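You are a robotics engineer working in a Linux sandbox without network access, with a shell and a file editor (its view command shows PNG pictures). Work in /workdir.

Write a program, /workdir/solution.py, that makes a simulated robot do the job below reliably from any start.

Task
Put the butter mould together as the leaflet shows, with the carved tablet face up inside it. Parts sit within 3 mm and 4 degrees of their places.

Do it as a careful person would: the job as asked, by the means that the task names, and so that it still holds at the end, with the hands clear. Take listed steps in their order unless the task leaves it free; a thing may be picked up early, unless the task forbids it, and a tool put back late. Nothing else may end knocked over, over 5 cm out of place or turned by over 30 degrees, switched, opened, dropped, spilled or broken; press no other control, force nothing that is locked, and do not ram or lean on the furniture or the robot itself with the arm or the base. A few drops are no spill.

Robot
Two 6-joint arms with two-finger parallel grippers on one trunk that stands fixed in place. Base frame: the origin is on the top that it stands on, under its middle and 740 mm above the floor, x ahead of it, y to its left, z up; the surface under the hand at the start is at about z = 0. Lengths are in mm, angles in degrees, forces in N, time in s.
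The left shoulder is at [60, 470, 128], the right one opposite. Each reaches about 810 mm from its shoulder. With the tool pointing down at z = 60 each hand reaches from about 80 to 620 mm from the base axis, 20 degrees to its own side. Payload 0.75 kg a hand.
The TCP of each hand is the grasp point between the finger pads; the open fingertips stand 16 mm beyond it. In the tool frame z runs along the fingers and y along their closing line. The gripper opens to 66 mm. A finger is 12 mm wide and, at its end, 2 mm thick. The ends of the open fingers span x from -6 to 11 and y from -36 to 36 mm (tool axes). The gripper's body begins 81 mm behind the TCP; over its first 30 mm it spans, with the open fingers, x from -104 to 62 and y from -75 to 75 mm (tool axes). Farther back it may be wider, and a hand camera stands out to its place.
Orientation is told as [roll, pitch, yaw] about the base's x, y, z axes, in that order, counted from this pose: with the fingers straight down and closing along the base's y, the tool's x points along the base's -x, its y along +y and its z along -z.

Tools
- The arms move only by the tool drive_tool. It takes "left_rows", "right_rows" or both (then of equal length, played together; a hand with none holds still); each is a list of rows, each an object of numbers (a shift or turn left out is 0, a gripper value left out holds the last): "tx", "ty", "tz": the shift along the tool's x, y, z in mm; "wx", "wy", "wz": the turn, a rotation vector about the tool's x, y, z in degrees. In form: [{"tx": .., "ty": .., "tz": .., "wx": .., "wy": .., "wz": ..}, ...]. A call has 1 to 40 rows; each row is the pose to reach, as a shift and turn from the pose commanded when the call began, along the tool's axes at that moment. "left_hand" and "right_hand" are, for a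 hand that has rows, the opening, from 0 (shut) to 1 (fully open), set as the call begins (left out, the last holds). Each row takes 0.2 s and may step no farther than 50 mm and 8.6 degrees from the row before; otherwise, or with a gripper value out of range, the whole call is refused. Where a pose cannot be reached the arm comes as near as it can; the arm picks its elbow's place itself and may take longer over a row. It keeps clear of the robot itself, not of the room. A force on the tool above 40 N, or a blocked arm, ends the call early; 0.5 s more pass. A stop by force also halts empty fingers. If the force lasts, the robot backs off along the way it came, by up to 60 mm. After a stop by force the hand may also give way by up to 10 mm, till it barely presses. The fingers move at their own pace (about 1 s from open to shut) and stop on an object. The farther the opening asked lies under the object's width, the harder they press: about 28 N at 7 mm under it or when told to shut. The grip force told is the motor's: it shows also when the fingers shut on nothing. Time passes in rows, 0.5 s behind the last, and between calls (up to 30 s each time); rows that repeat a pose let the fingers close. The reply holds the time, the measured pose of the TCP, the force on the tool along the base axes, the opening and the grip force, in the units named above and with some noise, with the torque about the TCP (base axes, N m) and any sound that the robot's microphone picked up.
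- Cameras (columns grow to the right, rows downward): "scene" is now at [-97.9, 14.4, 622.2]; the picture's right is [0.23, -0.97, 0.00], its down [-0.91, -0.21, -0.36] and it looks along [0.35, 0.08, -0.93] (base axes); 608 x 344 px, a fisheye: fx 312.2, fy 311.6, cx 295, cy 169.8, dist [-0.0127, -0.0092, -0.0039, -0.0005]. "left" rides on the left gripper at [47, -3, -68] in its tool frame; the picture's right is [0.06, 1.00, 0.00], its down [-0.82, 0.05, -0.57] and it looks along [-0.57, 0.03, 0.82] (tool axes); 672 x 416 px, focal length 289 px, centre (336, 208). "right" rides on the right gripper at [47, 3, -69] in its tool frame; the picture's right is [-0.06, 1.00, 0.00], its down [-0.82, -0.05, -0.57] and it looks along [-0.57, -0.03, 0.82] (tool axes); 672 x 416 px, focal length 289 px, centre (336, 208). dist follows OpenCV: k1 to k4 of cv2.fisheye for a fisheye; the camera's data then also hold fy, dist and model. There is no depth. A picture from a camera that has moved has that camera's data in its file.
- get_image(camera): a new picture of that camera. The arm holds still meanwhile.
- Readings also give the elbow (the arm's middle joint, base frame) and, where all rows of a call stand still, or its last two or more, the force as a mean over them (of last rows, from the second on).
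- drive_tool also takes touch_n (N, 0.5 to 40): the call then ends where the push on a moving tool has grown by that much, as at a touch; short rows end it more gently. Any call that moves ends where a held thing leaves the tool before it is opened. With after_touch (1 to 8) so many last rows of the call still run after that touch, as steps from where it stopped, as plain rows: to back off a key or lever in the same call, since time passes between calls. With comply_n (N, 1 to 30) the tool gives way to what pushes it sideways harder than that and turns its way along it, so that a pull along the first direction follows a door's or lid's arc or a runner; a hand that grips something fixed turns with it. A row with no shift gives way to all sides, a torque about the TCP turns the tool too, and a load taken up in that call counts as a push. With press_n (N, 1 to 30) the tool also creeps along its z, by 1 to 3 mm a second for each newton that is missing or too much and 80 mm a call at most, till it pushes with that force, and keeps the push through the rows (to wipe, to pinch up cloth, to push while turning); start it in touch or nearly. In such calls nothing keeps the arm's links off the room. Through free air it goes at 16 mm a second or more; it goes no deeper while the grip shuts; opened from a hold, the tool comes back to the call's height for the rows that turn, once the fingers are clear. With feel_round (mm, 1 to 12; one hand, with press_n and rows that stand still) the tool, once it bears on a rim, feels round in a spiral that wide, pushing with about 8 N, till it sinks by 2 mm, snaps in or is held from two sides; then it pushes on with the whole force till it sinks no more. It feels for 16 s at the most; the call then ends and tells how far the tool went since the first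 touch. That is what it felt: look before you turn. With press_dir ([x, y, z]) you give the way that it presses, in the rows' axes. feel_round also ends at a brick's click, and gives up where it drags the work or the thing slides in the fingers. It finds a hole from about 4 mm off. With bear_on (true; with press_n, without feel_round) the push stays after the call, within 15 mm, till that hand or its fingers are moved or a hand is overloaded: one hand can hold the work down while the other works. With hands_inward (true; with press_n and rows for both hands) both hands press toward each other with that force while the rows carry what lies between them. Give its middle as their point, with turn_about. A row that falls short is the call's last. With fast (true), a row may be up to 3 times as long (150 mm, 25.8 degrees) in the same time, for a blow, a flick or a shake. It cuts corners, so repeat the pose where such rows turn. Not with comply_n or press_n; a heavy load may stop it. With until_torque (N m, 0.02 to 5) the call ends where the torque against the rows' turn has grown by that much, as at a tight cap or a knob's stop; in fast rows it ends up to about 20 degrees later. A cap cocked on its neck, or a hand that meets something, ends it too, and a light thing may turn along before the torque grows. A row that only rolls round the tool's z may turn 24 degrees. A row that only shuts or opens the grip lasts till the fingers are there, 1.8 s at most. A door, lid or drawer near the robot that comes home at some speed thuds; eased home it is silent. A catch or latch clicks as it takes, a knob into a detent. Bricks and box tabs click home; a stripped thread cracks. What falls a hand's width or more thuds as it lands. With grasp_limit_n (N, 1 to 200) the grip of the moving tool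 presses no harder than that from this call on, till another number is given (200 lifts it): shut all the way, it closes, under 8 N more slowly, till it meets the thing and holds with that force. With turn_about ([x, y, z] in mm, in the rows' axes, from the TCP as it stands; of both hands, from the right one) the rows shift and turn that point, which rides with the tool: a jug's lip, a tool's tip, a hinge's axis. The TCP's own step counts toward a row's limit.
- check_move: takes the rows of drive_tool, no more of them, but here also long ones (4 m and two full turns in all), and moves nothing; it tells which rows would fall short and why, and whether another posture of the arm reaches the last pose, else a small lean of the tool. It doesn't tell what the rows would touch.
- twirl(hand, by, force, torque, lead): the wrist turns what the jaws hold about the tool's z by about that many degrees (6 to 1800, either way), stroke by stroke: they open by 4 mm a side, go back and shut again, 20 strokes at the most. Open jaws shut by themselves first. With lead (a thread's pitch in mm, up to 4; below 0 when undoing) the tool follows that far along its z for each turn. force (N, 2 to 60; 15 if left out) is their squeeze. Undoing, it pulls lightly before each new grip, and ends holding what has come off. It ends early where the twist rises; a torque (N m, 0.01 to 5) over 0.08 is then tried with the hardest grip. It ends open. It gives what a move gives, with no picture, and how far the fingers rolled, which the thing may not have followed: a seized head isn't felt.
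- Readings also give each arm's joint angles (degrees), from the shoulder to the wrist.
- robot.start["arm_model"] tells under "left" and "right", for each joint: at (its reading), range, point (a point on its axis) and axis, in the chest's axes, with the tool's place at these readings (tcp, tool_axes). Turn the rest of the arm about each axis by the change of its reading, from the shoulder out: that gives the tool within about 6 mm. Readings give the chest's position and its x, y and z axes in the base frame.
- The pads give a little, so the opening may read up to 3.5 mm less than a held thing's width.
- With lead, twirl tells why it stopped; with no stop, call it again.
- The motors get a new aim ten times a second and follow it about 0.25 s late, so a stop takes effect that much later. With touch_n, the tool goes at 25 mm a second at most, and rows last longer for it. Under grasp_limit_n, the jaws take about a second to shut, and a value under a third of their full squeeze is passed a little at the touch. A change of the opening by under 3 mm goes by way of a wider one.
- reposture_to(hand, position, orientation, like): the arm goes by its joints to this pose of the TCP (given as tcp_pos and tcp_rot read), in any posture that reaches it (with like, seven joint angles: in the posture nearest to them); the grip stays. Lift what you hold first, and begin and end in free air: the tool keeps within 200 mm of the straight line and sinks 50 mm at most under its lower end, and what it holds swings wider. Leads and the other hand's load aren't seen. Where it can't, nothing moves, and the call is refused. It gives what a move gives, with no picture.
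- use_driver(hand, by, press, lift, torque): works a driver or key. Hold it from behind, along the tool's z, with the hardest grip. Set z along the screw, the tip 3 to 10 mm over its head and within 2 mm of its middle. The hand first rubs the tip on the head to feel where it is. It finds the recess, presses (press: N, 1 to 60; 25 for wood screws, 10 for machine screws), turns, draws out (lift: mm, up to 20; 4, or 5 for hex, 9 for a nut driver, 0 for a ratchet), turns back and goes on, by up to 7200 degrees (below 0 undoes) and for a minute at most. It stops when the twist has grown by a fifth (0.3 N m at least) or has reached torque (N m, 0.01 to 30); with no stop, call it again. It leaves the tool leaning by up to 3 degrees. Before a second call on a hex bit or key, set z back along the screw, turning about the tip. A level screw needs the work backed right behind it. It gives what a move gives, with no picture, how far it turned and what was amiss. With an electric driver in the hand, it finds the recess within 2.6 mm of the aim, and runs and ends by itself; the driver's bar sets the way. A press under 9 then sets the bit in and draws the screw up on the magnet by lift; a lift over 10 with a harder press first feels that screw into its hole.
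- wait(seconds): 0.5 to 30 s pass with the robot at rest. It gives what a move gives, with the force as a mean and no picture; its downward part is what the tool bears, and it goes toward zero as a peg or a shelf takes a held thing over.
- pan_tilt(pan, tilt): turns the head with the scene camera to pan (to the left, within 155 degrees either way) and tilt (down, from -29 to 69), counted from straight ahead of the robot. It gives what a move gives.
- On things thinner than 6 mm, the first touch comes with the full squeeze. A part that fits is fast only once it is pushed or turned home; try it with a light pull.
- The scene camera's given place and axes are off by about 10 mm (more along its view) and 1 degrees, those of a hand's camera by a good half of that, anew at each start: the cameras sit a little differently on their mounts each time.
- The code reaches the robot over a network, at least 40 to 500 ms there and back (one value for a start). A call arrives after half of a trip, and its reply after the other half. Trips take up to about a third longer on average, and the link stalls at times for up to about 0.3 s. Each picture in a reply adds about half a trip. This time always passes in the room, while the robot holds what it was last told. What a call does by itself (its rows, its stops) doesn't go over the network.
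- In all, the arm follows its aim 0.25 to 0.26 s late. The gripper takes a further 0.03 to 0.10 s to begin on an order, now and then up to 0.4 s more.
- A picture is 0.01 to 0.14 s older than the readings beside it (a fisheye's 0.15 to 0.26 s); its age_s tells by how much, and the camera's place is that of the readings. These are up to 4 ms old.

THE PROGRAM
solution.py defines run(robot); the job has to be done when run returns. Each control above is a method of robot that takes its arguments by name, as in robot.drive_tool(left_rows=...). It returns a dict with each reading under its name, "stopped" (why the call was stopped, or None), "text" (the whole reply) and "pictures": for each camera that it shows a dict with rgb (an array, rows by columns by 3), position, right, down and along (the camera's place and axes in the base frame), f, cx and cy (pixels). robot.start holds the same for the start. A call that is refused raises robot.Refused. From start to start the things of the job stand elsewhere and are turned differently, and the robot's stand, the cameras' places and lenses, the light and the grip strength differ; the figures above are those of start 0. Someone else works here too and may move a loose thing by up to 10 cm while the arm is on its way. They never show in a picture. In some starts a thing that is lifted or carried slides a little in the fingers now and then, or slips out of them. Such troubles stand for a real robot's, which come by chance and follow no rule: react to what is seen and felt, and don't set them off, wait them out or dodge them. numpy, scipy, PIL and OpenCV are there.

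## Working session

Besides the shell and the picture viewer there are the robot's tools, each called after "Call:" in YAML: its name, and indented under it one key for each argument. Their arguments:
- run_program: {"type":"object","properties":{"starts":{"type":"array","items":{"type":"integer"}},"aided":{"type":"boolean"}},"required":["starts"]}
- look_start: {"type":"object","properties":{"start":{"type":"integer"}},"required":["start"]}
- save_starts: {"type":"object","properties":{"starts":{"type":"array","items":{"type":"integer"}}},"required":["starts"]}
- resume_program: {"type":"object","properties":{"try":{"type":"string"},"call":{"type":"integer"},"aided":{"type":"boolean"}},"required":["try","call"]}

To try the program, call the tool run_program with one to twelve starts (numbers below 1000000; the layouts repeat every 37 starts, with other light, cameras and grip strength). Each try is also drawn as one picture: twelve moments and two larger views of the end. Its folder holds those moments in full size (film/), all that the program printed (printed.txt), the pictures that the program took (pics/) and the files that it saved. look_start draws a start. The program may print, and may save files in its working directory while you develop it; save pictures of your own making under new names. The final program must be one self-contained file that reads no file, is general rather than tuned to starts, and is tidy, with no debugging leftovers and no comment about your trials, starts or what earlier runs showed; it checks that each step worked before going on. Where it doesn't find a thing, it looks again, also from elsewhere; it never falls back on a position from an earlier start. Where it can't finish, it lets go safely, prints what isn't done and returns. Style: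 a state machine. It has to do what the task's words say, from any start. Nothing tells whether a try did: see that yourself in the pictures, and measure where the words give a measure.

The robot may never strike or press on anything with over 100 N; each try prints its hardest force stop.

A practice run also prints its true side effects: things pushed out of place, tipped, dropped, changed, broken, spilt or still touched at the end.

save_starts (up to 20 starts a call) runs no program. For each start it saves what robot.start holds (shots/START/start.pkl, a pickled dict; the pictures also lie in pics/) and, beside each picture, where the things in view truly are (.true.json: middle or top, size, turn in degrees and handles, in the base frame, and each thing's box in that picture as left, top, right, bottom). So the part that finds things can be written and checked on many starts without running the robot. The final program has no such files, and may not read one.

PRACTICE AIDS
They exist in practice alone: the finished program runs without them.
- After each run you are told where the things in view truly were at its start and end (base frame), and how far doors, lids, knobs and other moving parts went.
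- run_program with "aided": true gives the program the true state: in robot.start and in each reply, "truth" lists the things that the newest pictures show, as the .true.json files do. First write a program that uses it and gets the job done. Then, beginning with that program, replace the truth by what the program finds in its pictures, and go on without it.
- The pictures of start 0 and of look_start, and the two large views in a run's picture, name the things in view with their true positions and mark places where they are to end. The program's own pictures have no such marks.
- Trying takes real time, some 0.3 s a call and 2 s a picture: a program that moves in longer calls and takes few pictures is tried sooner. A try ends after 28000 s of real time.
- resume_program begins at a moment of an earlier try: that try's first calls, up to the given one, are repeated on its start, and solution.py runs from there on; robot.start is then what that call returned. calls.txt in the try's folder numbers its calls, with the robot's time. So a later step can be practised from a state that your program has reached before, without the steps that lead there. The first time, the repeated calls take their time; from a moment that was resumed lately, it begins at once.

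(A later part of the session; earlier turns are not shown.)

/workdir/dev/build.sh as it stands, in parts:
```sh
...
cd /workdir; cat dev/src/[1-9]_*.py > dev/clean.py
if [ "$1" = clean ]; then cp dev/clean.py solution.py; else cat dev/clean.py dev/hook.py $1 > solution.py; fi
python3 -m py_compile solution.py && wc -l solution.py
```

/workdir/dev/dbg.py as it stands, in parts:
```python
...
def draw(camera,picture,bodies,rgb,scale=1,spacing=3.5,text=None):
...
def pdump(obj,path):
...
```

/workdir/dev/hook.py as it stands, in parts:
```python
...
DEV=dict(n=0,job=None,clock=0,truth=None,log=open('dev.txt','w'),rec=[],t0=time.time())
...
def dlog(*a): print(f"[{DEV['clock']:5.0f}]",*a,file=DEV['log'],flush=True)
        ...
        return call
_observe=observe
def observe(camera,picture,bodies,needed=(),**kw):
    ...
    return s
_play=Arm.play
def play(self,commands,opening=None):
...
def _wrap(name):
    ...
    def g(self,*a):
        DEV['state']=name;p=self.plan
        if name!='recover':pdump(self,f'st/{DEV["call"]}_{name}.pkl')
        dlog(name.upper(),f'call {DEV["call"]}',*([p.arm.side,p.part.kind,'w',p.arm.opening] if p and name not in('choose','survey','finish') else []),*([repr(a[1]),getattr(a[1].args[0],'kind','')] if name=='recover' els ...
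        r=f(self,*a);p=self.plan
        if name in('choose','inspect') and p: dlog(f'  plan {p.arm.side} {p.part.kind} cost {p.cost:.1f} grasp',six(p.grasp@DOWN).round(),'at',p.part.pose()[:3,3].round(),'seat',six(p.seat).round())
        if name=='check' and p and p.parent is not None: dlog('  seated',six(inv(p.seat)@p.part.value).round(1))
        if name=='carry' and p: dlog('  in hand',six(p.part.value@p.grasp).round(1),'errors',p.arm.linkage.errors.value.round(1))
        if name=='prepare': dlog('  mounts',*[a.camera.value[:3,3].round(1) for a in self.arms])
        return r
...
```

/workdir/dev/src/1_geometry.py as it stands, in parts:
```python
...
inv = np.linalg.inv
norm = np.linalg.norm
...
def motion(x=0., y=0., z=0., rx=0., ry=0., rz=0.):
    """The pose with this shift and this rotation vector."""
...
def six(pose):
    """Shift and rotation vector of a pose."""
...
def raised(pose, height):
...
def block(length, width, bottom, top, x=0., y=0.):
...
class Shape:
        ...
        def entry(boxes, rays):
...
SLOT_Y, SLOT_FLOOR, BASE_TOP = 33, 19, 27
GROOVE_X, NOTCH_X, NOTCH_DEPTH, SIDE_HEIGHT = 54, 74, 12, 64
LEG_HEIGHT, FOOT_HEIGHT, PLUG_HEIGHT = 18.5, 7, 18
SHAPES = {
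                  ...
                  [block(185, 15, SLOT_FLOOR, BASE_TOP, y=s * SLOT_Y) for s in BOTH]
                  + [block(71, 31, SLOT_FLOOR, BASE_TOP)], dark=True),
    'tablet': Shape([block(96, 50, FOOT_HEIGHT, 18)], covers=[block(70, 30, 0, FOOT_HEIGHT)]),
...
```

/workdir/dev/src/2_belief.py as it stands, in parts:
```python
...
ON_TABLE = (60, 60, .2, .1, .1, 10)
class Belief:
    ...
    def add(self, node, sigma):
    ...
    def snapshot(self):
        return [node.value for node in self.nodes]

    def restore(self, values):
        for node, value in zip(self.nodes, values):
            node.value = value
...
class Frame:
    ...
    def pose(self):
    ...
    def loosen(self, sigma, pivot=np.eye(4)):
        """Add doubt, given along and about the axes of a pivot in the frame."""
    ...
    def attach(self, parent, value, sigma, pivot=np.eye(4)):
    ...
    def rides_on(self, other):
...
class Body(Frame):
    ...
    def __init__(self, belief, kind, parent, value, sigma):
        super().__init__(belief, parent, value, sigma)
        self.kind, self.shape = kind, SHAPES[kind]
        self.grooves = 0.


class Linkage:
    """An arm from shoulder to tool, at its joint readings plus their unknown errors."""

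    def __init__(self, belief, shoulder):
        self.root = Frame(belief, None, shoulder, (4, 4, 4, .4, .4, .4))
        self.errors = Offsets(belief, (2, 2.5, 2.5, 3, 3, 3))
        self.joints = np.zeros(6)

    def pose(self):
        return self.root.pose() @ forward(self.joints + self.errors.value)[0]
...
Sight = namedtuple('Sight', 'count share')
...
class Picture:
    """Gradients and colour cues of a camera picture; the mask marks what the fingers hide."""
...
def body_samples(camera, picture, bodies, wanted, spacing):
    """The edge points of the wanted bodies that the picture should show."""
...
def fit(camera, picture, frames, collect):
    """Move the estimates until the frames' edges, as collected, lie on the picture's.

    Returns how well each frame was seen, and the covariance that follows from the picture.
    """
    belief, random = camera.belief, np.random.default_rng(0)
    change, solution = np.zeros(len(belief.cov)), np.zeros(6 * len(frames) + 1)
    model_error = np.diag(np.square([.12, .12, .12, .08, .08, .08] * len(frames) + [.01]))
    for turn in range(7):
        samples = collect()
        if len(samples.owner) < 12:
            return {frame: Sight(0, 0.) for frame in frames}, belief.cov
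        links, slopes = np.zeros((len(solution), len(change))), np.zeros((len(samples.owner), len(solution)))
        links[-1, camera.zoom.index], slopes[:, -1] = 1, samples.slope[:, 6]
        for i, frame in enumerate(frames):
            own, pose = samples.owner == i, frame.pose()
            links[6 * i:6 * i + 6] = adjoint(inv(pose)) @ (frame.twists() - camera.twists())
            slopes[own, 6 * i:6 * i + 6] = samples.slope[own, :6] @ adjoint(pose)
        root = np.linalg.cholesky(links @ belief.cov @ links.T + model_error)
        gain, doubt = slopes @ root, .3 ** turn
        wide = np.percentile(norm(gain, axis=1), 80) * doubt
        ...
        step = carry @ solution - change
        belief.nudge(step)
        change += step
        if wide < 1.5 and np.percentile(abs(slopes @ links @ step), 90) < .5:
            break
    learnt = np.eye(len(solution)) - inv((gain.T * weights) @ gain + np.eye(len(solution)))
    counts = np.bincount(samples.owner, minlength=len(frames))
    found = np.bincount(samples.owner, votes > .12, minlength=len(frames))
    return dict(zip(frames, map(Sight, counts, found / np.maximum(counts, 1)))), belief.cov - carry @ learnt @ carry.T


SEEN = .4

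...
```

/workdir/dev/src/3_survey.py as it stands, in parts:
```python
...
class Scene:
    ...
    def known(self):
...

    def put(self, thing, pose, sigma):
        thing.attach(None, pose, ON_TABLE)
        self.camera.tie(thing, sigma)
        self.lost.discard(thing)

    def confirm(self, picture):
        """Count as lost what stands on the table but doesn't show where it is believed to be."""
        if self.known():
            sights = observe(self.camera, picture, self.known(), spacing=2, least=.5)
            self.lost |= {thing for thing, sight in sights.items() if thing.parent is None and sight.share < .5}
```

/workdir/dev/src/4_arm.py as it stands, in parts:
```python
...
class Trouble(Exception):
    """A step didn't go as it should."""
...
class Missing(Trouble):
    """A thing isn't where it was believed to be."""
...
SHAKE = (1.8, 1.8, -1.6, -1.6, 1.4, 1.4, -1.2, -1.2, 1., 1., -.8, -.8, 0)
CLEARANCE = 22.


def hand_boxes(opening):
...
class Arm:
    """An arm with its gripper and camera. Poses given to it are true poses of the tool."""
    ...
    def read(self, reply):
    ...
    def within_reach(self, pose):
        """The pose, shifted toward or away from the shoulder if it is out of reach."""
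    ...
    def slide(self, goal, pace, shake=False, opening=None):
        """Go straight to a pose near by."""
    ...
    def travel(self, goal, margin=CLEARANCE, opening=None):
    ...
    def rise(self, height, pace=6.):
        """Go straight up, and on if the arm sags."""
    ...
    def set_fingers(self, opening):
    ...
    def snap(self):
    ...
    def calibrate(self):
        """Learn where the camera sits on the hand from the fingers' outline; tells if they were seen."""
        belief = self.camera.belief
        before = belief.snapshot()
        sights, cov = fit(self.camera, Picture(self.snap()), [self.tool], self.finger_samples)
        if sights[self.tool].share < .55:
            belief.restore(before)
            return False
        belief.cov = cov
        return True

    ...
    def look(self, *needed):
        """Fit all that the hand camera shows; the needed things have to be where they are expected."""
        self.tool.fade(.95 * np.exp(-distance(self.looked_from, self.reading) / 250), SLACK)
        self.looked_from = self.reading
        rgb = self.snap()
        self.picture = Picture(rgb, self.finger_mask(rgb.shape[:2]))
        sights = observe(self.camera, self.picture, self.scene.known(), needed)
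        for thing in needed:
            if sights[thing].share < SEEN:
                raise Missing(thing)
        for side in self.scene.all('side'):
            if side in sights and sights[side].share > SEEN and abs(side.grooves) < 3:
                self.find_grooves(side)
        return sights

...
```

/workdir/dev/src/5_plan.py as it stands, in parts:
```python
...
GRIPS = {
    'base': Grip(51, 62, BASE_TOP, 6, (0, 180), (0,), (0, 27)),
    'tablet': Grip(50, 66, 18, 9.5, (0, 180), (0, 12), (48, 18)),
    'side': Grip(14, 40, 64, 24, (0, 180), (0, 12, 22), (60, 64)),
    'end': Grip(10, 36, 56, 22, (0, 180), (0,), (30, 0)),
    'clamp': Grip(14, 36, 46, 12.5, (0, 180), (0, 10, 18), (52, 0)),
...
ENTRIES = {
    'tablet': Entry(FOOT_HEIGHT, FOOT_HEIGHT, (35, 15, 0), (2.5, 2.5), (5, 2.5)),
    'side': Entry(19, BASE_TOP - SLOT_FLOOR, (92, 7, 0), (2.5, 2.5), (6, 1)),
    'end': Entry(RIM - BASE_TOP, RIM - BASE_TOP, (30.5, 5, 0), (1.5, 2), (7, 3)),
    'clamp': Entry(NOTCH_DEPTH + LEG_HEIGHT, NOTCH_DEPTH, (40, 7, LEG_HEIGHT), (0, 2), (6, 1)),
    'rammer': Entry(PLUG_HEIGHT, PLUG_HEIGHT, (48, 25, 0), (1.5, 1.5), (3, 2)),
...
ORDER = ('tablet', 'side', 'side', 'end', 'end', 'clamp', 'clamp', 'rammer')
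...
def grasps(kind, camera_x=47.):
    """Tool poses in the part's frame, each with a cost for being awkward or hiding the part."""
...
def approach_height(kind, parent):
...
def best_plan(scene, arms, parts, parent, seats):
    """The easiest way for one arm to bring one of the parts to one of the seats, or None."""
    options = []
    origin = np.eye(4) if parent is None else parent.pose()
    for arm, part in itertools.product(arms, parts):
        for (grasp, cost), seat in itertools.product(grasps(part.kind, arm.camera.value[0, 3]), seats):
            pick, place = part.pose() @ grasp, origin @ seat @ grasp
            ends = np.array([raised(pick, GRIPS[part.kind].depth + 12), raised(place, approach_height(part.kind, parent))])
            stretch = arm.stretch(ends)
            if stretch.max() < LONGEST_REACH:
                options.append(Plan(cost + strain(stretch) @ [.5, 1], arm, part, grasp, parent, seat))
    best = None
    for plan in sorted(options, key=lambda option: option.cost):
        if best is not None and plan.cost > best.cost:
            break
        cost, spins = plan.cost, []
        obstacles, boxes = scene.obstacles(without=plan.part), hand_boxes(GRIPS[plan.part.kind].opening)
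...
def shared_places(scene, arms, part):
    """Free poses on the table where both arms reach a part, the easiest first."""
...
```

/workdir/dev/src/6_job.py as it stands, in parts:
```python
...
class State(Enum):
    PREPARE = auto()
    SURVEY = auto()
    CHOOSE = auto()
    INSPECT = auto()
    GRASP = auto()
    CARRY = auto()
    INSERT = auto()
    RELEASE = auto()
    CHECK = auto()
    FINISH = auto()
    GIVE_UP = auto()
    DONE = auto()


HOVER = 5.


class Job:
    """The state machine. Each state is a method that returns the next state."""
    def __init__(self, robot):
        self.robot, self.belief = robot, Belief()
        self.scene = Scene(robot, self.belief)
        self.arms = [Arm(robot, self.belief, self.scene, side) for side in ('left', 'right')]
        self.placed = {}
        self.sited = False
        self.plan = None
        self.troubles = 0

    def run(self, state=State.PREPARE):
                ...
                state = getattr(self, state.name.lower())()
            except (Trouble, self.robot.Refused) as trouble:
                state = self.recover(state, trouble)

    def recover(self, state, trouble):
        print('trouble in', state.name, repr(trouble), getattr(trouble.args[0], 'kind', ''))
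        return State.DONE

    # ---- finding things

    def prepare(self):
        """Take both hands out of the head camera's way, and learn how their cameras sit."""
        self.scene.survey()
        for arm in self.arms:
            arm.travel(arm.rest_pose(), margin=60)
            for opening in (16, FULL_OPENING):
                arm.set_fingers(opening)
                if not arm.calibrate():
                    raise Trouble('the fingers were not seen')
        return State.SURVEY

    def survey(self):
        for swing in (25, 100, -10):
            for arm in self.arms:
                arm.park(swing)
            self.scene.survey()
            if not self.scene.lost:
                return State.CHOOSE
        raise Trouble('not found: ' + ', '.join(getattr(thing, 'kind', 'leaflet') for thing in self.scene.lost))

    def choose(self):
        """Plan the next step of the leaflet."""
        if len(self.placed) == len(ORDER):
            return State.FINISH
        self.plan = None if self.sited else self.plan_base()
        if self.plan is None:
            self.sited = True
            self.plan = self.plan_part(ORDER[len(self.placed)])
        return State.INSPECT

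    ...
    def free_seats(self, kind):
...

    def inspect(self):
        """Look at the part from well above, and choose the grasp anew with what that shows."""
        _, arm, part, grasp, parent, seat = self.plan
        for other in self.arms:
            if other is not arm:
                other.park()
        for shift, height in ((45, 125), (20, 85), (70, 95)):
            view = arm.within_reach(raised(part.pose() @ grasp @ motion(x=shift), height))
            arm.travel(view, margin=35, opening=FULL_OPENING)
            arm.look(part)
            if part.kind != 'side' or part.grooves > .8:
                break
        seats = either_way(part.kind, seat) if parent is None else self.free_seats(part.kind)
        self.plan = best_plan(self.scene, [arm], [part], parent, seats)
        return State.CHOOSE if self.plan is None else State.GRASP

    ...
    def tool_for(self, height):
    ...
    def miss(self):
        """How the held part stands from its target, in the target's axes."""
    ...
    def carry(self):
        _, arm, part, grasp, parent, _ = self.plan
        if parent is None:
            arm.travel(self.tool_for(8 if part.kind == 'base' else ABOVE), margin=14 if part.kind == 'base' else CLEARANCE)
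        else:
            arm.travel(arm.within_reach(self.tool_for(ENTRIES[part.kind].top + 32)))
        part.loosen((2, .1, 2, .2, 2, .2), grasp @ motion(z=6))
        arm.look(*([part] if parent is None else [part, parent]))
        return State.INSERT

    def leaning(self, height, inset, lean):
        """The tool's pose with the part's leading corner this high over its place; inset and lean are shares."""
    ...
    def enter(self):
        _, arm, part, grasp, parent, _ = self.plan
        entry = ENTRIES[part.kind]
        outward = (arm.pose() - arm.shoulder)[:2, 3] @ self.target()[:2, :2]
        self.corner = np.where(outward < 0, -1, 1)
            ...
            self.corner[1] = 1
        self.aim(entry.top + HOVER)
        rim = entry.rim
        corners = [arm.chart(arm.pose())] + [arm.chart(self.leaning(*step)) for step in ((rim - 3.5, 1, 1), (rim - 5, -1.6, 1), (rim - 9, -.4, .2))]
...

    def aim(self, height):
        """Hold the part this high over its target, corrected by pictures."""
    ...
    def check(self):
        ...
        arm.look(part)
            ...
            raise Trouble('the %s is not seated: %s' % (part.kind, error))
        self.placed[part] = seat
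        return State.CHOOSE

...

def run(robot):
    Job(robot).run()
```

View /workdir/runs/012_start1/film.png

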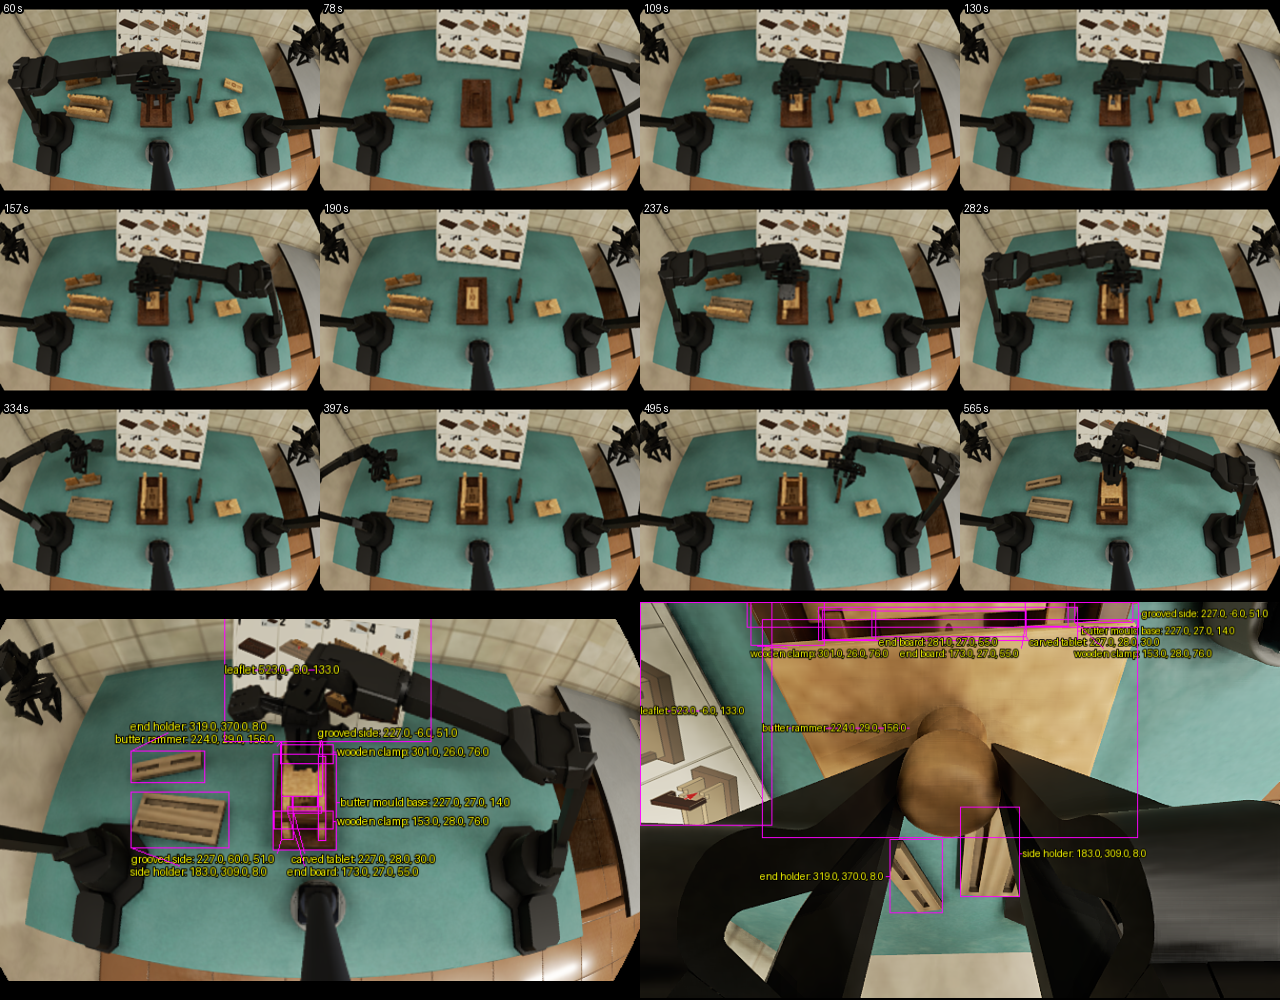

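```bash
cd /workdir; python3 - <<'E'
p='dev/src/1_geometry.py';s=open(p).read()
s=s.replace("LEG_HEIGHT, FOOT_HEIGHT, PLUG_HEIGHT = 18.5, 7, 18","LEG_HEIGHT, FOOT_HEIGHT, PLUG_HEIGHT = 18.3, 6.3, 18")
s=s.replace("+ [block(71, 31, SLOT_FLOOR, BASE_TOP)]","+ [block(71, 31, BASE_TOP - FOOT_HEIGHT, BASE_TOP)]")
open(p,'w').write(s)

p='dev/src/2_belief.py';s=open(p).read()
s=s.replace('''        return [node.value for node in self.nodes]

    def restore(self, values):
        for node, value in zip(self.nodes, values):''','''        return [node.value for node in self.nodes], self.cov.copy()

    def restore(self, snapshot):
        self.cov = snapshot[1].copy()
        for node, value in zip(self.nodes, snapshot[0]):''')
s=s.replace('''        self.grooves = 0.
''','''        self.grooves = 0.

    def jog(self):
        """Allow for a shift that nobody has told of: in the fingers, on the table or in a seat."""
        if self.parent is None:
            self.loosen((8, 8, 0, 0, 0, 4))
        elif isinstance(self.parent, Body):
            self.loosen((2, 2, 4, 4, 3, 2))
            self.parent.jog()
        else:
            self.loosen((5, .3, 5, 1.5, 7, 1.5), inv(self.value) @ motion(z=6))
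''')
a=s.index("SEEN = .4")
s=s[:a]+'''def match(camera, picture, bodies, needed=(), spacing=3.5, least=.3):
    """Learn from a picture by fitting those bodies that show in it; tells how well each was seen."""
    belief, sights = camera.belief, dict.fromkeys(bodies, Sight(0, 0.))
    before = belief.snapshot()
    counts = np.bincount(body_samples(camera, picture, bodies, bodies, spacing).owner, minlength=len(bodies))
    wanted = [body for body, count in zip(bodies, counts) if count >= 12 or body in needed]
    while wanted:
        sights.update(fit(camera, picture, wanted, lambda: body_samples(camera, picture, bodies, wanted, spacing)))
        kept = [body for body in wanted if sights[body].share >= least]
        if kept == wanted:
            break
        belief.restore(before)
        wanted = kept
    return sights


def pooled(sights, thing):
    """How well a thing was seen, together with all that it carries."""
    own = [sight for body, sight in sights.items() if body.rides_on(thing)]
    count = sum(sight.count for sight in own)
    return Sight(count, sum(sight.count * sight.share for sight in own) / max(count, 1))


def observe(camera, picture, bodies, needed):
    """Match the bodies, and try for each needed one whether a shift of it explains the picture better."""
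    belief = camera.belief
    before = belief.snapshot()
    sights, after = match(camera, picture, bodies, needed), belief.snapshot()
    for thing in needed:
        first = pooled(sights, thing)
        if first.share < .93:
            belief.restore(before)
            thing.jog()
            jogged, trial = belief.snapshot(), match(camera, picture, bodies, needed)
            second = pooled(trial, thing)
            if second.share > first.share + .06 and second.count > .6 * first.count:
                before, sights, after = jogged, trial, belief.snapshot()
    belief.restore(after)
    return sights
'''
s=s.replace('''    """Move the estimates until the frames' edges, as collected, lie on the picture's.

    Returns how well each frame was seen, and the covariance that follows from the picture.
    """''','''    """Move the estimates until the frames' edges, as collected, lie on the picture's; tells how well they do."""''')
s=s.replace("for frame in frames}, belief.cov\n","for frame in frames}\n")
s=s.replace('''    return dict(zip(frames, map(Sight, counts, found / np.maximum(counts, 1)))), belief.cov - carry @ learnt @ carry.T''','''    belief.cov = belief.cov - carry @ learnt @ carry.T
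    return dict(zip(frames, map(Sight, counts, found / np.maximum(counts, 1))))''')
open(p,'w').write(s)

p='dev/src/3_survey.py';s=open(p).read()
s=s.replace('''            sights = observe(self.camera, picture, self.known(), spacing=2, least=.5)
            self.lost |= {thing for thing, sight in sights.items() if thing.parent is None and sight.share < .5}''','''            sights = match(self.camera, picture, self.known(), spacing=2, least=.45)
            self.lost |= {thing for thing in sights if thing.parent is None and pooled(sights, thing).share < .55}''')
open(p,'w').write(s)

p='dev/src/4_arm.py';s=open(p).read()
s=s.replace('''        sights, cov = fit(self.camera, Picture(self.snap()), [self.tool], self.finger_samples)
        if sights[self.tool].share < .55:
            belief.restore(before)
            return False
        belief.cov = cov
        return True''','''        seen = fit(self.camera, Picture(self.snap()), [self.tool], self.finger_samples)[self.tool].share > SEEN
        if not seen:
            belief.restore(before)
        return seen''')
s=s.replace("CLEARANCE = 22.\n","CLEARANCE = 22.\nSEEN = .55\n")
s=s.replace('''        sights = observe(self.camera, self.picture, self.scene.known(), needed)
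        for thing in needed:
            if sights[thing].share < SEEN:
                raise Missing(thing)
''','''        before = self.camera.belief.snapshot()
        sights = observe(self.camera, self.picture, self.scene.known(), needed)
        for thing in needed:
            sight = pooled(sights, thing)
            if sight.share < SEEN or sight.count < 25:
                self.camera.belief.restore(before)
                raise Missing(thing)
''')
open(p,'w').write(s)

p='dev/src/5_plan.py';s=open(p).read()
s=s.replace('''        for (grasp, cost), seat in itertools.product(grasps(part.kind, arm.camera.value[0, 3]), seats):
            pick, place = part.pose() @ grasp, origin @ seat @ grasp
            ends = np.array([raised(pick, GRIPS[part.kind].depth + 12), raised(place, approach_height(part.kind, parent))])
''','''        holds = [(inv(part.value), 0)] if part is arm.held else grasps(part.kind, arm.camera.value[0, 3])
        for (grasp, cost), seat in itertools.product(holds, seats):
            pick, place = part.pose() @ grasp, origin @ seat @ grasp
            ends = np.array([raised(pick, GRIPS[part.kind].depth + 12), raised(place, approach_height(part.kind, parent))])
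''')
open(p,'w').write(s)

p='dev/src/6_job.py';s=open(p).read()
s=s.replace("    FINISH = auto()\n","    RETREAT = auto()\n    FINISH = auto()\n")
a=s.index("    def recover(");b=s.index("    # ---- finding things")
s=s[:a]+'''    def recover(self, state, trouble):
        """Note what a trouble tells about the things, and choose how to go on."""
        self.troubles += 1
        self.reason = str(trouble)
        if isinstance(trouble, Slipped):
            arm = self.plan.arm
            self.scene.lose(arm.held)
            arm.held = None
        if state is State.GIVE_UP:
            return State.DONE
        return State.RETREAT if self.troubles < PATIENCE else State.GIVE_UP

    def retreat(self):
        """Take the working hand up and out of whatever it is in."""
        if self.plan is not None:
            arm = self.plan.arm
            if arm.held is None and arm.opening < 30:
                arm.set_fingers(36)
            arm.rise(45)
        return State.SURVEY

    def give_up(self):
        print('Not done:', ', '.join(ORDER[len(self.placed):]), '-', self.reason)
        return State.DONE

'''+s[b:]
s=s.replace("HOVER = 5.\n","HOVER = 5.\nPATIENCE = 8\n")
s=s.replace("        self.troubles = 0\n","        self.troubles, self.reason = 0, ''\n")
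s=s.replace('''        if len(self.placed) == len(ORDER):
            return State.FINISH
''','''        if len(self.placed) == len(ORDER):
            return State.FINISH
        for arm in self.arms:
            if arm.held is not None:
                self.plan = self.plan_held(arm)
                return State.CARRY
''')
s=s.replace('''    def inspect(self):''','''    def plan_held(self, arm):
        """Where to bring the part that an arm already holds: to its seat, or else onto the table."""
        part, plan = arm.held, None
        if part.kind == ORDER[len(self.placed)]:
            plan = best_plan(self.scene, [arm], [part], self.scene.base, self.free_seats(part.kind))
        for place in shared_places(self.scene, self.arms, part)[:100] if plan is None else ():
            plan = plan or best_plan(self.scene, [arm], [part], None, [place])
        if plan is None:
            raise Trouble('there is no place for the %s' % part.kind)
        return plan

    def inspect(self):''')
s=s.replace('''            arm.travel(arm.within_reach(self.tool_for(ENTRIES[part.kind].top + 32)))
''','''            back = motion(x=-30 * (part.kind == 'rammer'))
            arm.travel(arm.within_reach(self.tool_for(ENTRIES[part.kind].top + 32) @ back))
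''')
s=s.replace('''        self.aim(entry.top + HOVER)
''','''        if norm(self.miss()[:2]) > 10:
            arm.slide(self.leaning(entry.top + 20, 1, 1), 10)
        self.aim(entry.top + HOVER)
''')
s=s.replace('''            self.sited = True
            return State.CHOOSE
''','''            self.sited = True
            return State.SURVEY
''').replace('''        self.placed[part] = seat
        return State.CHOOSE''','''        self.placed[part] = seat
        return State.SURVEY''')
open(p,'w').write(s)
p='dev/src/3_survey.py';s=open(p).read()
s=s.replace('''    def put(self,''','''    def lose(self, thing):
        thing.attach(None, thing.pose(), ON_TABLE)
        self.lost.add(thing)

    def put(self,''')
open(p,'w').write(s)

p='dev/hook.py';s=open(p).read()
a=s.index("_observe=observe");b=s.index("_play=Arm.play")
s=s[:a]+'''def _logged(f,head):
  def g(camera,picture,bodies,needed=(),**kw):
    if head and camera.fisheye is None: return f(camera,picture,bodies,needed,**kw)
    t=time.process_time();n=DEV['n']=DEV['n']+1;rgb=DEV['rgb']
    B=camera.belief;before={b:inv(camera.pose())@b.pose() for b in bodies}
    if DEV.get('keep',True):
        pdump((camera,bodies,needed,kw,np.packbits(picture.mask)),f'ov/{n:03d}.pkl');cv2.imwrite(f'ov/{n:03d}.png',rgb[...,::-1])
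    DEV['jog']=[];s=f(camera,picture,bodies,needed,**kw)
    txt=' '.join(f"{'*'*(b in needed)}{b.kind[:4] if ' ' not in b.kind else b.kind[0]+'h'}:{v.count}/{v.share:.2f}" for b,v in s.items() if v.count)
    mv=[six(inv(before[b])@inv(camera.pose())@b.pose()).round(1) for b in needed]
    dlog(f'  {"HEAD" if head else "pic"} {n} call {DEV["call"]} ({time.process_time()-t:.1f}s)',txt,*mv)
    cv2.imwrite(f'ov/{n:03d}.jpg',draw(camera,picture,bodies,rgb,text=f"{n} {DEV.get('state')} "+txt)[...,::-1],[1,92])
    return s
  return g
observe=_logged(observe,False);match=_logged(match,True)
'''+s[b:]
s=s.replace("        r=f(self,*a);p=self.plan\n","        if name=='recover':print(f\"{DEV['clock']:.0f}s\",a[0].name,p and p.part.kind,str(a[1])[:70] if not isinstance(a[1],Missing) else 'missing '+a[1].args[0].kind)\n        r=f(self,*a);p=self.plan\n")
s=s.replace("def run(robot):","""_enter=Job.enter
def enter(self):
    ok=_enter(self);p=self.plan;dlog('  ENTER',p.part.kind,ok,self.miss().round(1),'hand',six(p.part.value@p.grasp).round(1),self.corner);return ok
Job.enter=enter
def run(robot):""")
open(p,'w').write(s)
E
dev/build.sh; du -sh runs/012_start1; df -h /workdir | tail -1
```

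```text
1596 solution.py
64M	runs/012_start1
/dev/vda        252G  1.8G   80G   3% /
```

Call:
run_program:
  starts: [0,2,3,4,5,6]

```text
start 0: the program ran to its end; ended at 628 s after 293 calls; force stops 0; side effects: none; picture: runs/013_start0/film.png
truly, at the start (base frame, mm): butter mould base middle [297.0, 110.0, 14.0], turned -104.0 degrees; carved tablet middle [380.0, -363.0, 9.0], turned 150.0 degrees; grooved side middle [114.0, 252.0, 38.0], turned -90.0 degrees; end board middle [452.0, 433.0, 34.0], turned -127.0 degrees; wooden clamp middle [141.0, 74.0, 23.0], turned 169.0 degrees; grooved side middle [170.0, 252.0, 38.0], turned -90.0 degrees; end board middle [395.0, 356.0, 34.0], turned -127.0 degrees; wooden clamp middle [201.0, -287.0, 23.0], turned -108.0 degrees; butter rammer middle [206.0, -155.0, 32.0], turned 164.0 degrees; leaflet middle [576.0, -22.0, 133.0], turned -91.0 degrees; end holder middle [423.0, 394.0, 8.0], turned -127.0 degrees; side holder middle [142.0, 252.0, 8.0], turned -90.0 degrees
truly, at the end (base frame, mm): butter mould base middle [299.0, 29.0, 14.0], turned -91.0 degrees; carved tablet middle [299.0, 29.0, 30.0], turned -91.0 degrees; grooved side middle [332.0, 28.0, 51.0], turned 89.0 degrees; end board middle [301.0, 83.0, 55.0], turned 179.0 degrees; wooden clamp middle [301.0, 103.0, 76.0], turned 89.0 degrees; grooved side middle [266.0, 29.0, 51.0], turned -91.0 degrees; wooden clamp middle [297.0, -45.0, 76.0], turned -91.0 degrees; butter rammer middle [299.0, 28.0, 97.0], turned 89.0 degrees; end holder middle [422.0, 395.0, 8.0], turned -126.0 degrees; side holder middle [142.0, 254.0, 8.0], turned -90.0 degrees
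The butter mould is together.
cpu 69 real 895

start 2: the program ran to its end; ended at 622 s after 319 calls; force stops 0; side effects: none; picture: runs/013_start2/film.png
truly, at the start (base frame, mm): butter mould base middle [294.0, 122.0, 14.0], turned 110.0 degrees; carved tablet middle [208.0, -69.0, 9.0], turned -32.0 degrees; grooved side middle [233.0, 386.0, 38.0], turned -77.0 degrees; end board middle [439.0, 357.0, 34.0], turned -95.0 degrees; wooden clamp middle [106.0, -180.0, 23.0], turned 161.0 degrees; grooved side middle [288.0, 399.0, 38.0], turned -77.0 degrees; end board middle [431.0, 261.0, 34.0], turned -95.0 degrees; wooden clamp middle [231.0, -239.0, 23.0], turned 14.0 degrees; butter rammer middle [401.0, -56.0, 32.0], turned -3.0 degrees; end holder middle [435.0, 309.0, 8.0], turned -95.0 degrees; side holder middle [261.0, 392.0, 8.0], turned -77.0 degrees; leaflet middle [616.0, 196.0, 133.0], turned -82.0 degrees
truly, at the end (base frame, mm): butter mould base middle [229.0, 53.0, 14.0], turned 163.0 degrees; carved tablet middle [229.0, 53.0, 30.0], turned -17.0 degrees; grooved side middle [219.0, 22.0, 51.0], turned -17.0 degrees; end board middle [280.0, 38.0, 55.0], turned -107.0 degrees; wooden clamp middle [299.0, 31.0, 76.0], turned 163.0 degrees; grooved side middle [239.0, 85.0, 51.0], turned 163.0 degrees; end board middle [177.0, 70.0, 55.0], turned -107.0 degrees; wooden clamp middle [158.0, 75.0, 76.0], turned -17.0 degrees; butter rammer middle [228.0, 54.0, 97.0], turned -17.0 degrees; side holder middle [260.0, 392.0, 8.0], turned -77.0 degrees; end holder middle [435.0, 309.0, 8.0], turned -93.0 degrees
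34s GRASP base missing base
The butter mould is together.
cpu 105 real 1009

start 3: the program ran to its end; ended at 189 s after 82 calls; force stops 7, the hardest at 58 N; side effects: none; picture: runs/013_start3/film.png
truly, at the start (base frame, mm): butter mould base middle [136.0, -249.0, 14.0], turned 88.0 degrees; carved tablet middle [139.0, 35.0, 9.0], turned 135.0 degrees; grooved side middle [174.0, 230.0, 38.0], turned -74.0 degrees; end board middle [340.0, 238.0, 34.0], turned -55.0 degrees; wooden clamp middle [296.0, -275.0, 23.0], turned 86.0 degrees; grooved side middle [227.0, 246.0, 38.0], turned -74.0 degrees; end board middle [395.0, 159.0, 34.0], turned -55.0 degrees; wooden clamp middle [216.0, -476.0, 23.0], turned 16.0 degrees; butter rammer middle [309.0, -138.0, 32.0], turned -11.0 degrees; end holder middle [368.0, 198.0, 8.0], turned -55.0 degrees; side holder middle [200.0, 238.0, 8.0], turned -74.0 degrees; leaflet middle [598.0, -103.0, 133.0], turned -91.0 degrees
truly, at the end (base frame, mm): butter mould base middle [136.0, -249.0, 14.0], turned 88.0 degrees; carved tablet middle [139.0, 35.0, 9.0], turned 135.0 degrees; grooved side middle [174.0, 230.0, 38.0], turned -74.0 degrees; end board middle [340.0, 238.0, 34.0], turned -55.0 degrees; wooden clamp middle [296.0, -275.0, 23.0], turned 86.0 degrees; grooved side middle [227.0, 246.0, 38.0], turned -74.0 degrees; end board middle [395.0, 159.0, 34.0], turned -55.0 degrees; wooden clamp middle [216.0, -476.0, 23.0], turned 16.0 degrees; butter rammer middle [309.0, -138.0, 32.0], turned -11.0 degrees; side holder middle [200.0, 238.0, 8.0], turned -74.0 degrees
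26s PREPARE None the fingers were not seen
48s GRASP base stopped in row 5 (right hand): the force on the tool passed its limit 
72s GRASP base stopped in row 7 (right hand): the force on the tool passed its limit 
96s GRASP base stopped in row 6 (right hand): the force on the tool passed its limit 
118s GRASP base stopped in row 5 (right hand): the force on the tool passed its limit 
141s GRASP base stopped in row 6 (right hand): the force on the tool passed its limit 
164s GRASP base stopped in row 5 (right hand): the force on the tool passed its limit 
189s GRASP base stopped in row 6 (right hand): the force on the tool passed its limit 
Not done: tablet, side, side, end, end, clamp, clamp, rammer - stopped in row 6 (right hand): the force on the tool passed its limit at 57 N (the readings are from after the stop); the commanded pose is now the measured one
cpu 30 real 222

start 4: the program ran to its end; ended at 701 s after 292 calls; force stops 0; side effects: none; picture: runs/013_start4/film.png
truly, at the start (base frame, mm): butter mould base middle [352.0, 36.0, 14.0], turned -177.0 degrees; carved tablet middle [151.0, 27.0, 9.0], turned 129.0 degrees; grooved side middle [234.0, 275.0, 38.0], turned -80.0 degrees; end board middle [430.0, 380.0, 34.0], turned -115.0 degrees; wooden clamp middle [476.0, -226.0, 23.0], turned -5.0 degrees; grooved side middle [289.0, 285.0, 38.0], turned -80.0 degrees; end board middle [389.0, 293.0, 34.0], turned -115.0 degrees; wooden clamp middle [305.0, -121.0, 23.0], turned -123.0 degrees; butter rammer middle [201.0, -245.0, 32.0], turned 133.0 degrees; side holder middle [262.0, 280.0, 8.0], turned -80.0 degrees; end holder middle [409.0, 337.0, 8.0], turned -115.0 degrees; leaflet middle [619.0, 145.0, 133.0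], turned -81.0 degrees
truly, at the end (base frame, mm): butter mould base middle [351.0, 29.0, 14.0], turned 150.0 degrees; grooved side middle [335.0, 0.0, 51.0], turned -30.0 degrees; end board middle [399.0, 2.0, 55.0], turned -120.0 degrees; wooden clamp middle [288.0, 65.0, 76.0], turned -30.0 degrees; grooved side middle [368.0, 57.0, 51.0], turned 150.0 degrees; end board middle [305.0, 56.0, 55.0], turned -120.0 degrees; wooden clamp middle [416.0, -8.0, 76.0], turned 150.0 degrees; butter rammer middle [353.0, 28.0, 97.0], turned 151.0 degrees; end holder middle [409.0, 337.0, 8.0], turned -115.0 degrees; side holder middle [261.0, 280.0, 8.0], turned -80.0 degrees
The butter mould is together.
cpu 95 real 1006

start 5: the program ran to its end; ended at 640 s after 280 calls; force stops 0; side effects: none; picture: runs/013_start5/film.png
truly, at the start (base frame, mm): butter mould base middle [214.0, 4.0, 14.0], turned -146.0 degrees; carved tablet middle [331.0, -366.0, 9.0], turned 57.0 degrees; grooved side middle [150.0, 254.0, 38.0], turned -79.0 degrees; end board middle [320.0, 299.0, 34.0], turned -74.0 degrees; wooden clamp middle [219.0, -348.0, 23.0], turned -60.0 degrees; grooved side middle [205.0, 265.0, 38.0], turned -79.0 degrees; end board middle [346.0, 207.0, 34.0], turned -74.0 degrees; wooden clamp middle [285.0, -478.0, 23.0], turned -109.0 degrees; butter rammer middle [403.0, -213.0, 32.0], turned -71.0 degrees; leaflet middle [558.0, 140.0, 133.0], turned -99.0 degrees; end holder middle [333.0, 253.0, 8.0], turned -74.0 degrees; side holder middle [178.0, 259.0, 8.0], turned -79.0 degrees
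truly, at the end (base frame, mm): butter mould base middle [225.0, 12.0, 14.0], turned 179.0 degrees; carved tablet middle [225.0, 12.0, 30.0], turned 179.0 degrees; grooved side middle [226.0, 45.0, 51.0], turned 179.0 degrees; end board middle [279.0, 11.0, 55.0], turned -91.0 degrees; wooden clamp middle [151.0, 13.0, 76.0], turned -1.0 degrees; grooved side middle [224.0, -21.0, 51.0], turned -1.0 degrees; end board middle [171.0, 13.0, 55.0], turned -92.0 degrees; wooden clamp middle [299.0, 10.0, 76.0], turned -2.0 degrees; butter rammer middle [224.0, 13.0, 97.0], turned -1.0 degrees; end holder middle [332.0, 254.0, 8.0], turned -74.0 degrees; side holder middle [177.0, 261.0, 8.0], turned -79.0 degrees
The butter mould is together.
cpu 83 real 883

start 6: the program ran to its end; ended at 1085 s after 451 calls; force stops 0; side effects: bm clamp1 is still touched; picture: runs/013_start6/film.png
truly, at the start (base frame, mm): butter mould base middle [221.0, -11.0, 14.0], turned -115.0 degrees; carved tablet middle [189.0, -218.0, 9.0], turned 2.0 degrees; grooved side middle [188.0, 310.0, 38.0], turned -101.0 degrees; end board middle [426.0, 347.0, 34.0], turned -99.0 degrees; wooden clamp middle [297.0, -351.0, 23.0], turned 63.0 degrees; grooved side middle [243.0, 298.0, 38.0], turned -101.0 degrees; end board middle [411.0, 252.0, 34.0], turned -99.0 degrees; wooden clamp middle [345.0, -480.0, 23.0], turned -10.0 degrees; butter rammer middle [410.0, -31.0, 32.0], turned 145.0 degrees; end holder middle [418.0, 300.0, 8.0], turned -99.0 degrees; side holder middle [216.0, 304.0, 8.0], turned -101.0 degrees; leaflet middle [618.0, 101.0, 133.0], turned -89.0 degrees
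truly, at the end (base frame, mm): butter mould base middle [212.0, 21.0, 14.0], turned 180.0 degrees; carved tablet middle [213.0, 20.0, 30.0], turned 0.0 degrees; grooved side middle [213.0, -15.0, 51.0], turned 0.0 degrees; end board middle [267.0, 17.0, 57.0], turned -90.0 degrees; wooden clamp middle [297.0, -351.0, 23.0], turned 63.0 degrees; grooved side middle [213.0, 51.0, 51.0], turned 180.0 degrees; end board middle [159.0, 18.0, 57.0], turned -76.0 degrees; wooden clamp middle [287.0, 19.0, 86.0], turned 0.0 degrees; butter rammer middle [410.0, -31.0, 32.0], turned 145.0 degrees; side holder middle [215.0, 305.0, 8.0], turned -101.0 degrees; end holder middle [415.0, 300.0, 8.0], turned -100.0 degrees; leaflet middle [618.0, 101.0, 133.0], turned -89.0 degrees
340s CHECK end the end is not seated: [-0.29 -0.04  2.82  0.1   0.36  0.7 ]
416s CHECK end the end is not seated: [ 0.61 -2.27 22.12  0.25 10.24  0.01]
493s CHECK end the end is not seated: [-0.94 -0.23  1.53  0.29 -5.24  2.94]
624s INSERT end missing base
754s INSERT end missing base
953s CHECK clamp the clamp is not seated: [ 4.72 -0.13  6.47  0.27 -1.61 -0.61]
1016s INSERT clamp missing base
1084s INSERT clamp missing base
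Not done: clamp, clamp, rammer - <<run_path>.Body object at 0x7f869e553e00>
cpu 222 real 1612
```

```bash
cd /workdir; cat > dev/lg.sh <<'E'
#!/bin/bash
# lg.sh RUN START FROM TO [p: with pictures] [n: with moves]
awk -v a=${3:-0} -v b=${4:-99999} '{t=substr($0,2,5)+0; if($0!~/^\[/ || (t>=a&&t<=b)) print}' /workdir/runs/$1_start$2/dev.txt | { [[ $5 == *n* ]] && cat || grep -v "^\[ *[0-9]*\]     n"; } | { [[ $5 == *p* ]] && cat || grep -v "  pic \|  HEAD "; } | sed 's/  */ /g' | cut -c1-${W:-230}
E
chmod +x dev/lg.sh; dev/lg.sh 013 3 0 50 p; dev/lg.sh 013 2 20 60 p; dev/lg.sh 013 6 280 420 n; ls runs/013_start3/pics | head -30
```

```text
[ 4] PREPARE call 4
[ 4] HEAD 1 call 5 (0.6s) base:435/0.96 sh:237/0.79 eh:142/0.87 ramm:117/0.87 tabl:102/0.99 clam:75/0.91 clam:83/0.86 side:165/0.63 side:166/0.64 end:49/0.84 end:51/0.78
[ 26] RECOVER call 19 Trouble('the fingers were not seen') 
[ 26] RETREAT call 19
[ 26] SURVEY call 19
[ 26] HEAD 2 call 20 (0.2s) base:435/0.96 sh:237/0.77 eh:142/0.93 ramm:117/0.91 tabl:102/0.99 clam:75/0.83 clam:83/0.87 side:165/0.67 side:166/0.62 end:49/0.88 end:51/0.82
[ 26] HEAD 3 call 20 (0.2s) base:435/0.96 sh:237/0.78 eh:143/0.94 ramm:117/0.91 tabl:102/0.99 clam:75/0.83 clam:82/0.85 side:165/0.67 side:165/0.64 end:49/0.88 end:51/0.82
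[ 26] CHOOSE call 20
[ 26] plan right base cost 1.9 grasp [ 5. 0. 36. 0. 8. 0.] at [ 141. -253. 0.] seat [334. 12. 0. 0. 0. 165.]
[ 26] INSPECT call 20 right base w 65.8
[ 33] pic 4 call 22 (1.0s) *base:576/0.99 ramm:88/0.75 tabl:90/0.98 clam:159/0.94 [ 3.8 11. -12.7 2.1 0.2 -2. ]
[ 33] plan right base cost 1.9 grasp [ 5. 0. 36. 0. 8. 0.] at [ 140. -252. 0.] seat [334. 12. 0. 0. 0. 165.]
[ 33] GRASP call 22 right base w 65.8
[ 40] pic 5 call 25 (1.1s) *base:749/0.93 clam:28/0.86 [ 6.5 -2.8 -0.9 -0. -0.3 0.2]
[ 45] pic 6 call 27 (0.8s) *base:718/0.92 clam:31/0.90 [-0.1 0.1 0.2 0. 0. -0. ]
[ 48] STOPPED stopped in row 5 (right hand): the force on the tool passed its limit at 49 N (the readings are from after the stop); the commanded pose is now the measured one
[ 48] RECOVER call 28 right base w 61.9 Trouble('stopped in row 5 (right hand): the force on the tool passed its limit at 49 N (the readings are from after the stop); the commanded pose is now the measured one') 
[ 48] RETREAT call 28 right base w 61.9
[ 22] mounts [ 48. -3.2 -72. ] [ 50.1 1. -73.4]
[ 22] SURVEY call 19
[ 22] HEAD 2 call 20 (0.2s) base:396/0.99 sh:207/0.75 eh:126/0.94 ramm:109/0.88 tabl:96/0.98 clam:99/0.92 clam:87/0.86 side:147/0.65 side:153/0.61 end:44/0.93 end:42/0.71
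[ 22] HEAD 3 call 20 (0.2s) base:396/0.99 sh:207/0.75 eh:126/0.95 ramm:109/0.86 tabl:96/0.98 clam:99/0.92 clam:87/0.86 side:147/0.65 side:153/0.61 end:44/0.93 end:42/0.71
[ 22] CHOOSE call 20
[ 22] plan left base cost 0.3 grasp [ -3. 0. 37. 0. -0. 180.] at [290. 108. 0.] seat [214. 60. 0. 0. 0. 180.]
[ 22] INSPECT call 20 left base w 65.7
[ 27] pic 4 call 22 (1.1s) *base:523/1.00 eh:116/0.96 ramm:139/0.83 tabl:26/0.92 clam:45/0.80 end:90/0.89 [10. 8.7 1. 4. 1.3 -0.2]
[ 27] plan left base cost 0.3 grasp [ -3. 0. 37. 0. -0. 180.] at [295. 118. 0.] seat [214. 60. 0. 0. 0. 180.]
[ 27] GRASP call 22 left base w 65.7
[ 34] pic 5 call 25 (1.3s) *base:590/0.33 ramm:191/0.89 [25.7 -7.5 0.7 0.3 -0.3 2. ]
[ 34] RECOVER call 25 left base w 62.1 Missing(<<run_path>.Body object at 0x7fc0c4f53e00>) base
[ 34] RETREAT call 25 left base w 62.1
[ 37] SURVEY call 26
[ 41] HEAD 6 call 28 (0.3s) base:396/0.16 sh:207/0.77 eh:125/0.95 ramm:109/0.85 tabl:96/0.97 clam:99/0.92 clam:88/0.86 side:147/0.64 side:153/0.59 end:45/0.84 end:42/0.76
[ 41] HEAD 7 call 28 (0.3s) base:418/0.99 sh:207/0.77 eh:125/0.95 ramm:109/0.85 tabl:96/0.97 clam:99/0.92 clam:88/0.86 side:147/0.64 side:153/0.61 end:45/0.84 end:42/0.76
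[ 41] CHOOSE call 28
[ 41] plan left base cost 0.2 grasp [ -3. 0. 37. 0. -0. 180.] at [230. 116. 0.] seat [226. 60. 0. 0. 0. 165.]
[ 41] INSPECT call 28 left base w 62.1
[ 47] pic 8 call 30 (0.4s) *base:552/1.00 eh:145/0.92 ramm:130/0.88 tabl:85/0.96 clam:76/0.87 end:35/0.86 [-0. 0. 0.4 0. -0.1 0.1]
[ 47] plan left base cost 0.2 grasp [ -3. 0. 37. 0. -0. 180.] at [230. 118. 0.] seat [226. 60. 0. 0. 0. 165.]
[ 47] GRASP call 30 left base w 66.1
[ 53] pic 9 call 33 (0.3s) *base:665/0.93 ramm:145/0.88 tabl:79/0.97 clam:14/0.71 [-1. -1.3 -2.1 0.1 0.1 0.1]
[ 284] plan left end cost 0.2 grasp [ -3. 0. 50. 0. -0. 180.] at [412. 247. 4.] seat [-54. 0. 27. 0. 0. 90.]
[ 284] GRASP call 137 left end w 66.1
[ 305] CARRY call 146 left end w 9.1
[ 309] in hand [-1. 0. -1.9 0.2 -2.1 -0. ] errors [-0.5 0.1 0.1 1.4 1.6 1.9]
[ 309] INSERT call 148 left end w 9.1
[ 315] n15 miss [ 2.3 1.7 63.6 6.9 -3.3 -0.2] F [-1. 5. -2.] dq [ 0.04 -0.04 0.13 -0.17 -0.33 -0.12] w 9.1
[ 318] n5 miss [ 0.5 1.2 54.5 6.9 -2.9 -0.1] F [-0. -2. 2.] dq [-0.01 -0.1 0.16 -0.07 0.08 -0.08] w 9.1
[ 321] n8 miss [-2.2 -1.1 53.9 7.7 -3. -0.2] F [-3. 6. -1.] dq [-0.1 0.02 0.02 0.68 -0.23 -0.37] w 9.1
[ 324] n11 miss [-1.7 -0.3 44.4 1.4 -0.8 0.1] F [ 1. -6. 1.] dq [ 0.12 -0.49 0.19 -0.07 0.11 0.19] w 9.1
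[ 324] ENTER end True [-1.3 -0.3 44.7 1.6 -1.7 0.5] hand [-1.6 0.1 -1.9 0.5 -1.1 -0.4] [-1 -1]
[ 330] n14 miss [-1.8 0.2 3.7 -0.2 0.7 -0. ] F [-1. 3. 17.] dq [ 0.11 0.72 0.28 -0.1 -0.29 0.13] w 9.1
[ 332] n6 miss [-2.2 0.1 2.5 -0.3 0.9 -0. ] F [-2. 4. 17.] dq [ 0.15 0.91 0.23 -0.17 -0.21 0.18] w 9.1
[ 332] RELEASE call 156 left end w 9.1
[ 338] CHECK call 160 left end w 35.9
[ 340] RECOVER call 162 left end w 66.3 Trouble('the end is not seated: [-0.29 -0.04 2.82 0.1 0.36 0.7 ]') 
[ 340] RETREAT call 162 left end w 66.3
[ 343] SURVEY call 163
[ 347] CHOOSE call 165
[ 347] plan left end cost 0.0 grasp [ -3. 0. 50. 0. -0. 180.] at [160. 15. 30.] seat [-54. 0. 27. 0. 0. 90.]
[ 347] INSPECT call 165 left end w 66.3
[ 353] plan left end cost 0.0 grasp [ -3. 0. 50. 0. -0. 180.] at [160. 15. 30.] seat [-54. 0. 27. 0. 0. 90.]
[ 353] GRASP call 167 left end w 66.3
[ 369] CARRY call 174 left end w 9.2
[ 370] in hand [-1. -0.1 -1. -0.1 -0.4 -0.1] errors [-0.4 0.1 -0.1 1.5 1.8 1.8]
[ 370] INSERT call 176 left end w 9.2
[ 376] n14 miss [ 2.7 2.6 66. 6.9 -3. -0.1] F [-1. 5. -2.] dq [ 0.08 0.35 -0.02 -0.07 -0.34 -0.03] w 9.2
[ 379] n3 miss [ 3.3 2.4 72.5 6.9 -3.7 -0.4] F [-1. 0. -2.] dq [ 0. -0.52 0.57 -0.08 -0.76 -0.06] w 9.2
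[ 383] n14 miss [-0. 2.1 63.8 7.1 -2.6 -0. ] F [ 0. -1. 0.] dq [-0.04 0.1 -0.03 0.21 0.33 -0.07] w 9.2
[ 386] n3 miss [ 1.5 2.1 73.7 7.2 -3. -0.2] F [-0. 2. -3.] dq [-0.03 -0.14 0.58 -0.03 -0.97 -0.06] w 9.2
[ 390] n14 miss [ 1.3 1.2 64.8 6.9 -2.8 0.1] F [ 1. -2. -1.] dq [-0.06 0.18 0.02 -0.01 0.01 0.07] w 9.2
[ 393] n5 miss [ 1.3 1.4 52.8 7. -3. 0.2] F [ 2. -0. 1.] dq [-0.07 -0.07 -0.25 0.02 0.36 0.05] w 9.2
[ 396] n8 miss [-1.8 -2.4 53.5 7.4 -3.3 -0.4] F [-2. 5. 0.] dq [-0.07 -0.2 0.34 0.3 -0.55 -0.45] w 9.2
[ 399] n11 miss [-2.8 -3. 52.8 0.9 0.3 -0.2] F [ 2. -6. 7.] dq [-0.06 0.53 0.23 -0.29 0.21 -0.16] w 9.2
[ 399] ENTER end True [-0.1 -3.4 53.4 1. -4. 0. ] hand [-2. -0. -1. -0.2 3.6 -0.1] [-1 -1]
[ 405] n16 miss [-7.3 -4. 10.8 -1. 1.9 -0.2] F [ 1. -0. 20.] dq [-0.02 1.13 1. -0.58 -0.03 -0.01] w 9.2
[ 408] n11 miss [-7.7 -3.4 9.4 -0.6 2.3 0.1] F [ 2. -2. 20.] dq [-0.17 1.34 0.89 -0.1 0.1 -0.08] w 9.3
[ 408] RELEASE call 190 left end w 9.3
[ 414] CHECK call 194 left end w 36.1
[ 416] RECOVER call 196 left end w 65.9 Trouble('the end is not seated: [ 0.61 -2.27 22.12 0.25 10.24 0.01]') 
[ 416] RETREAT call 196 left end w 65.9
[ 420] SURVEY call 197
000_left.json
000_left.png
000_right.json
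000_right.png
000_scene.json
000_scene.png
002_scene.json
002_scene.png
005_scene.json
005_scene.png
010_left.json
010_left.png
014_left.json
014_left.png
019_right.json
019_right.png
022_right.json
022_right.png
023_scene.json
023_scene.png
026_right.json
026_right.png
030_right.json
030_right.png
032_right.json
032_right.png
038_scene.json
038_scene.png
041_right.json
041_right.png
```

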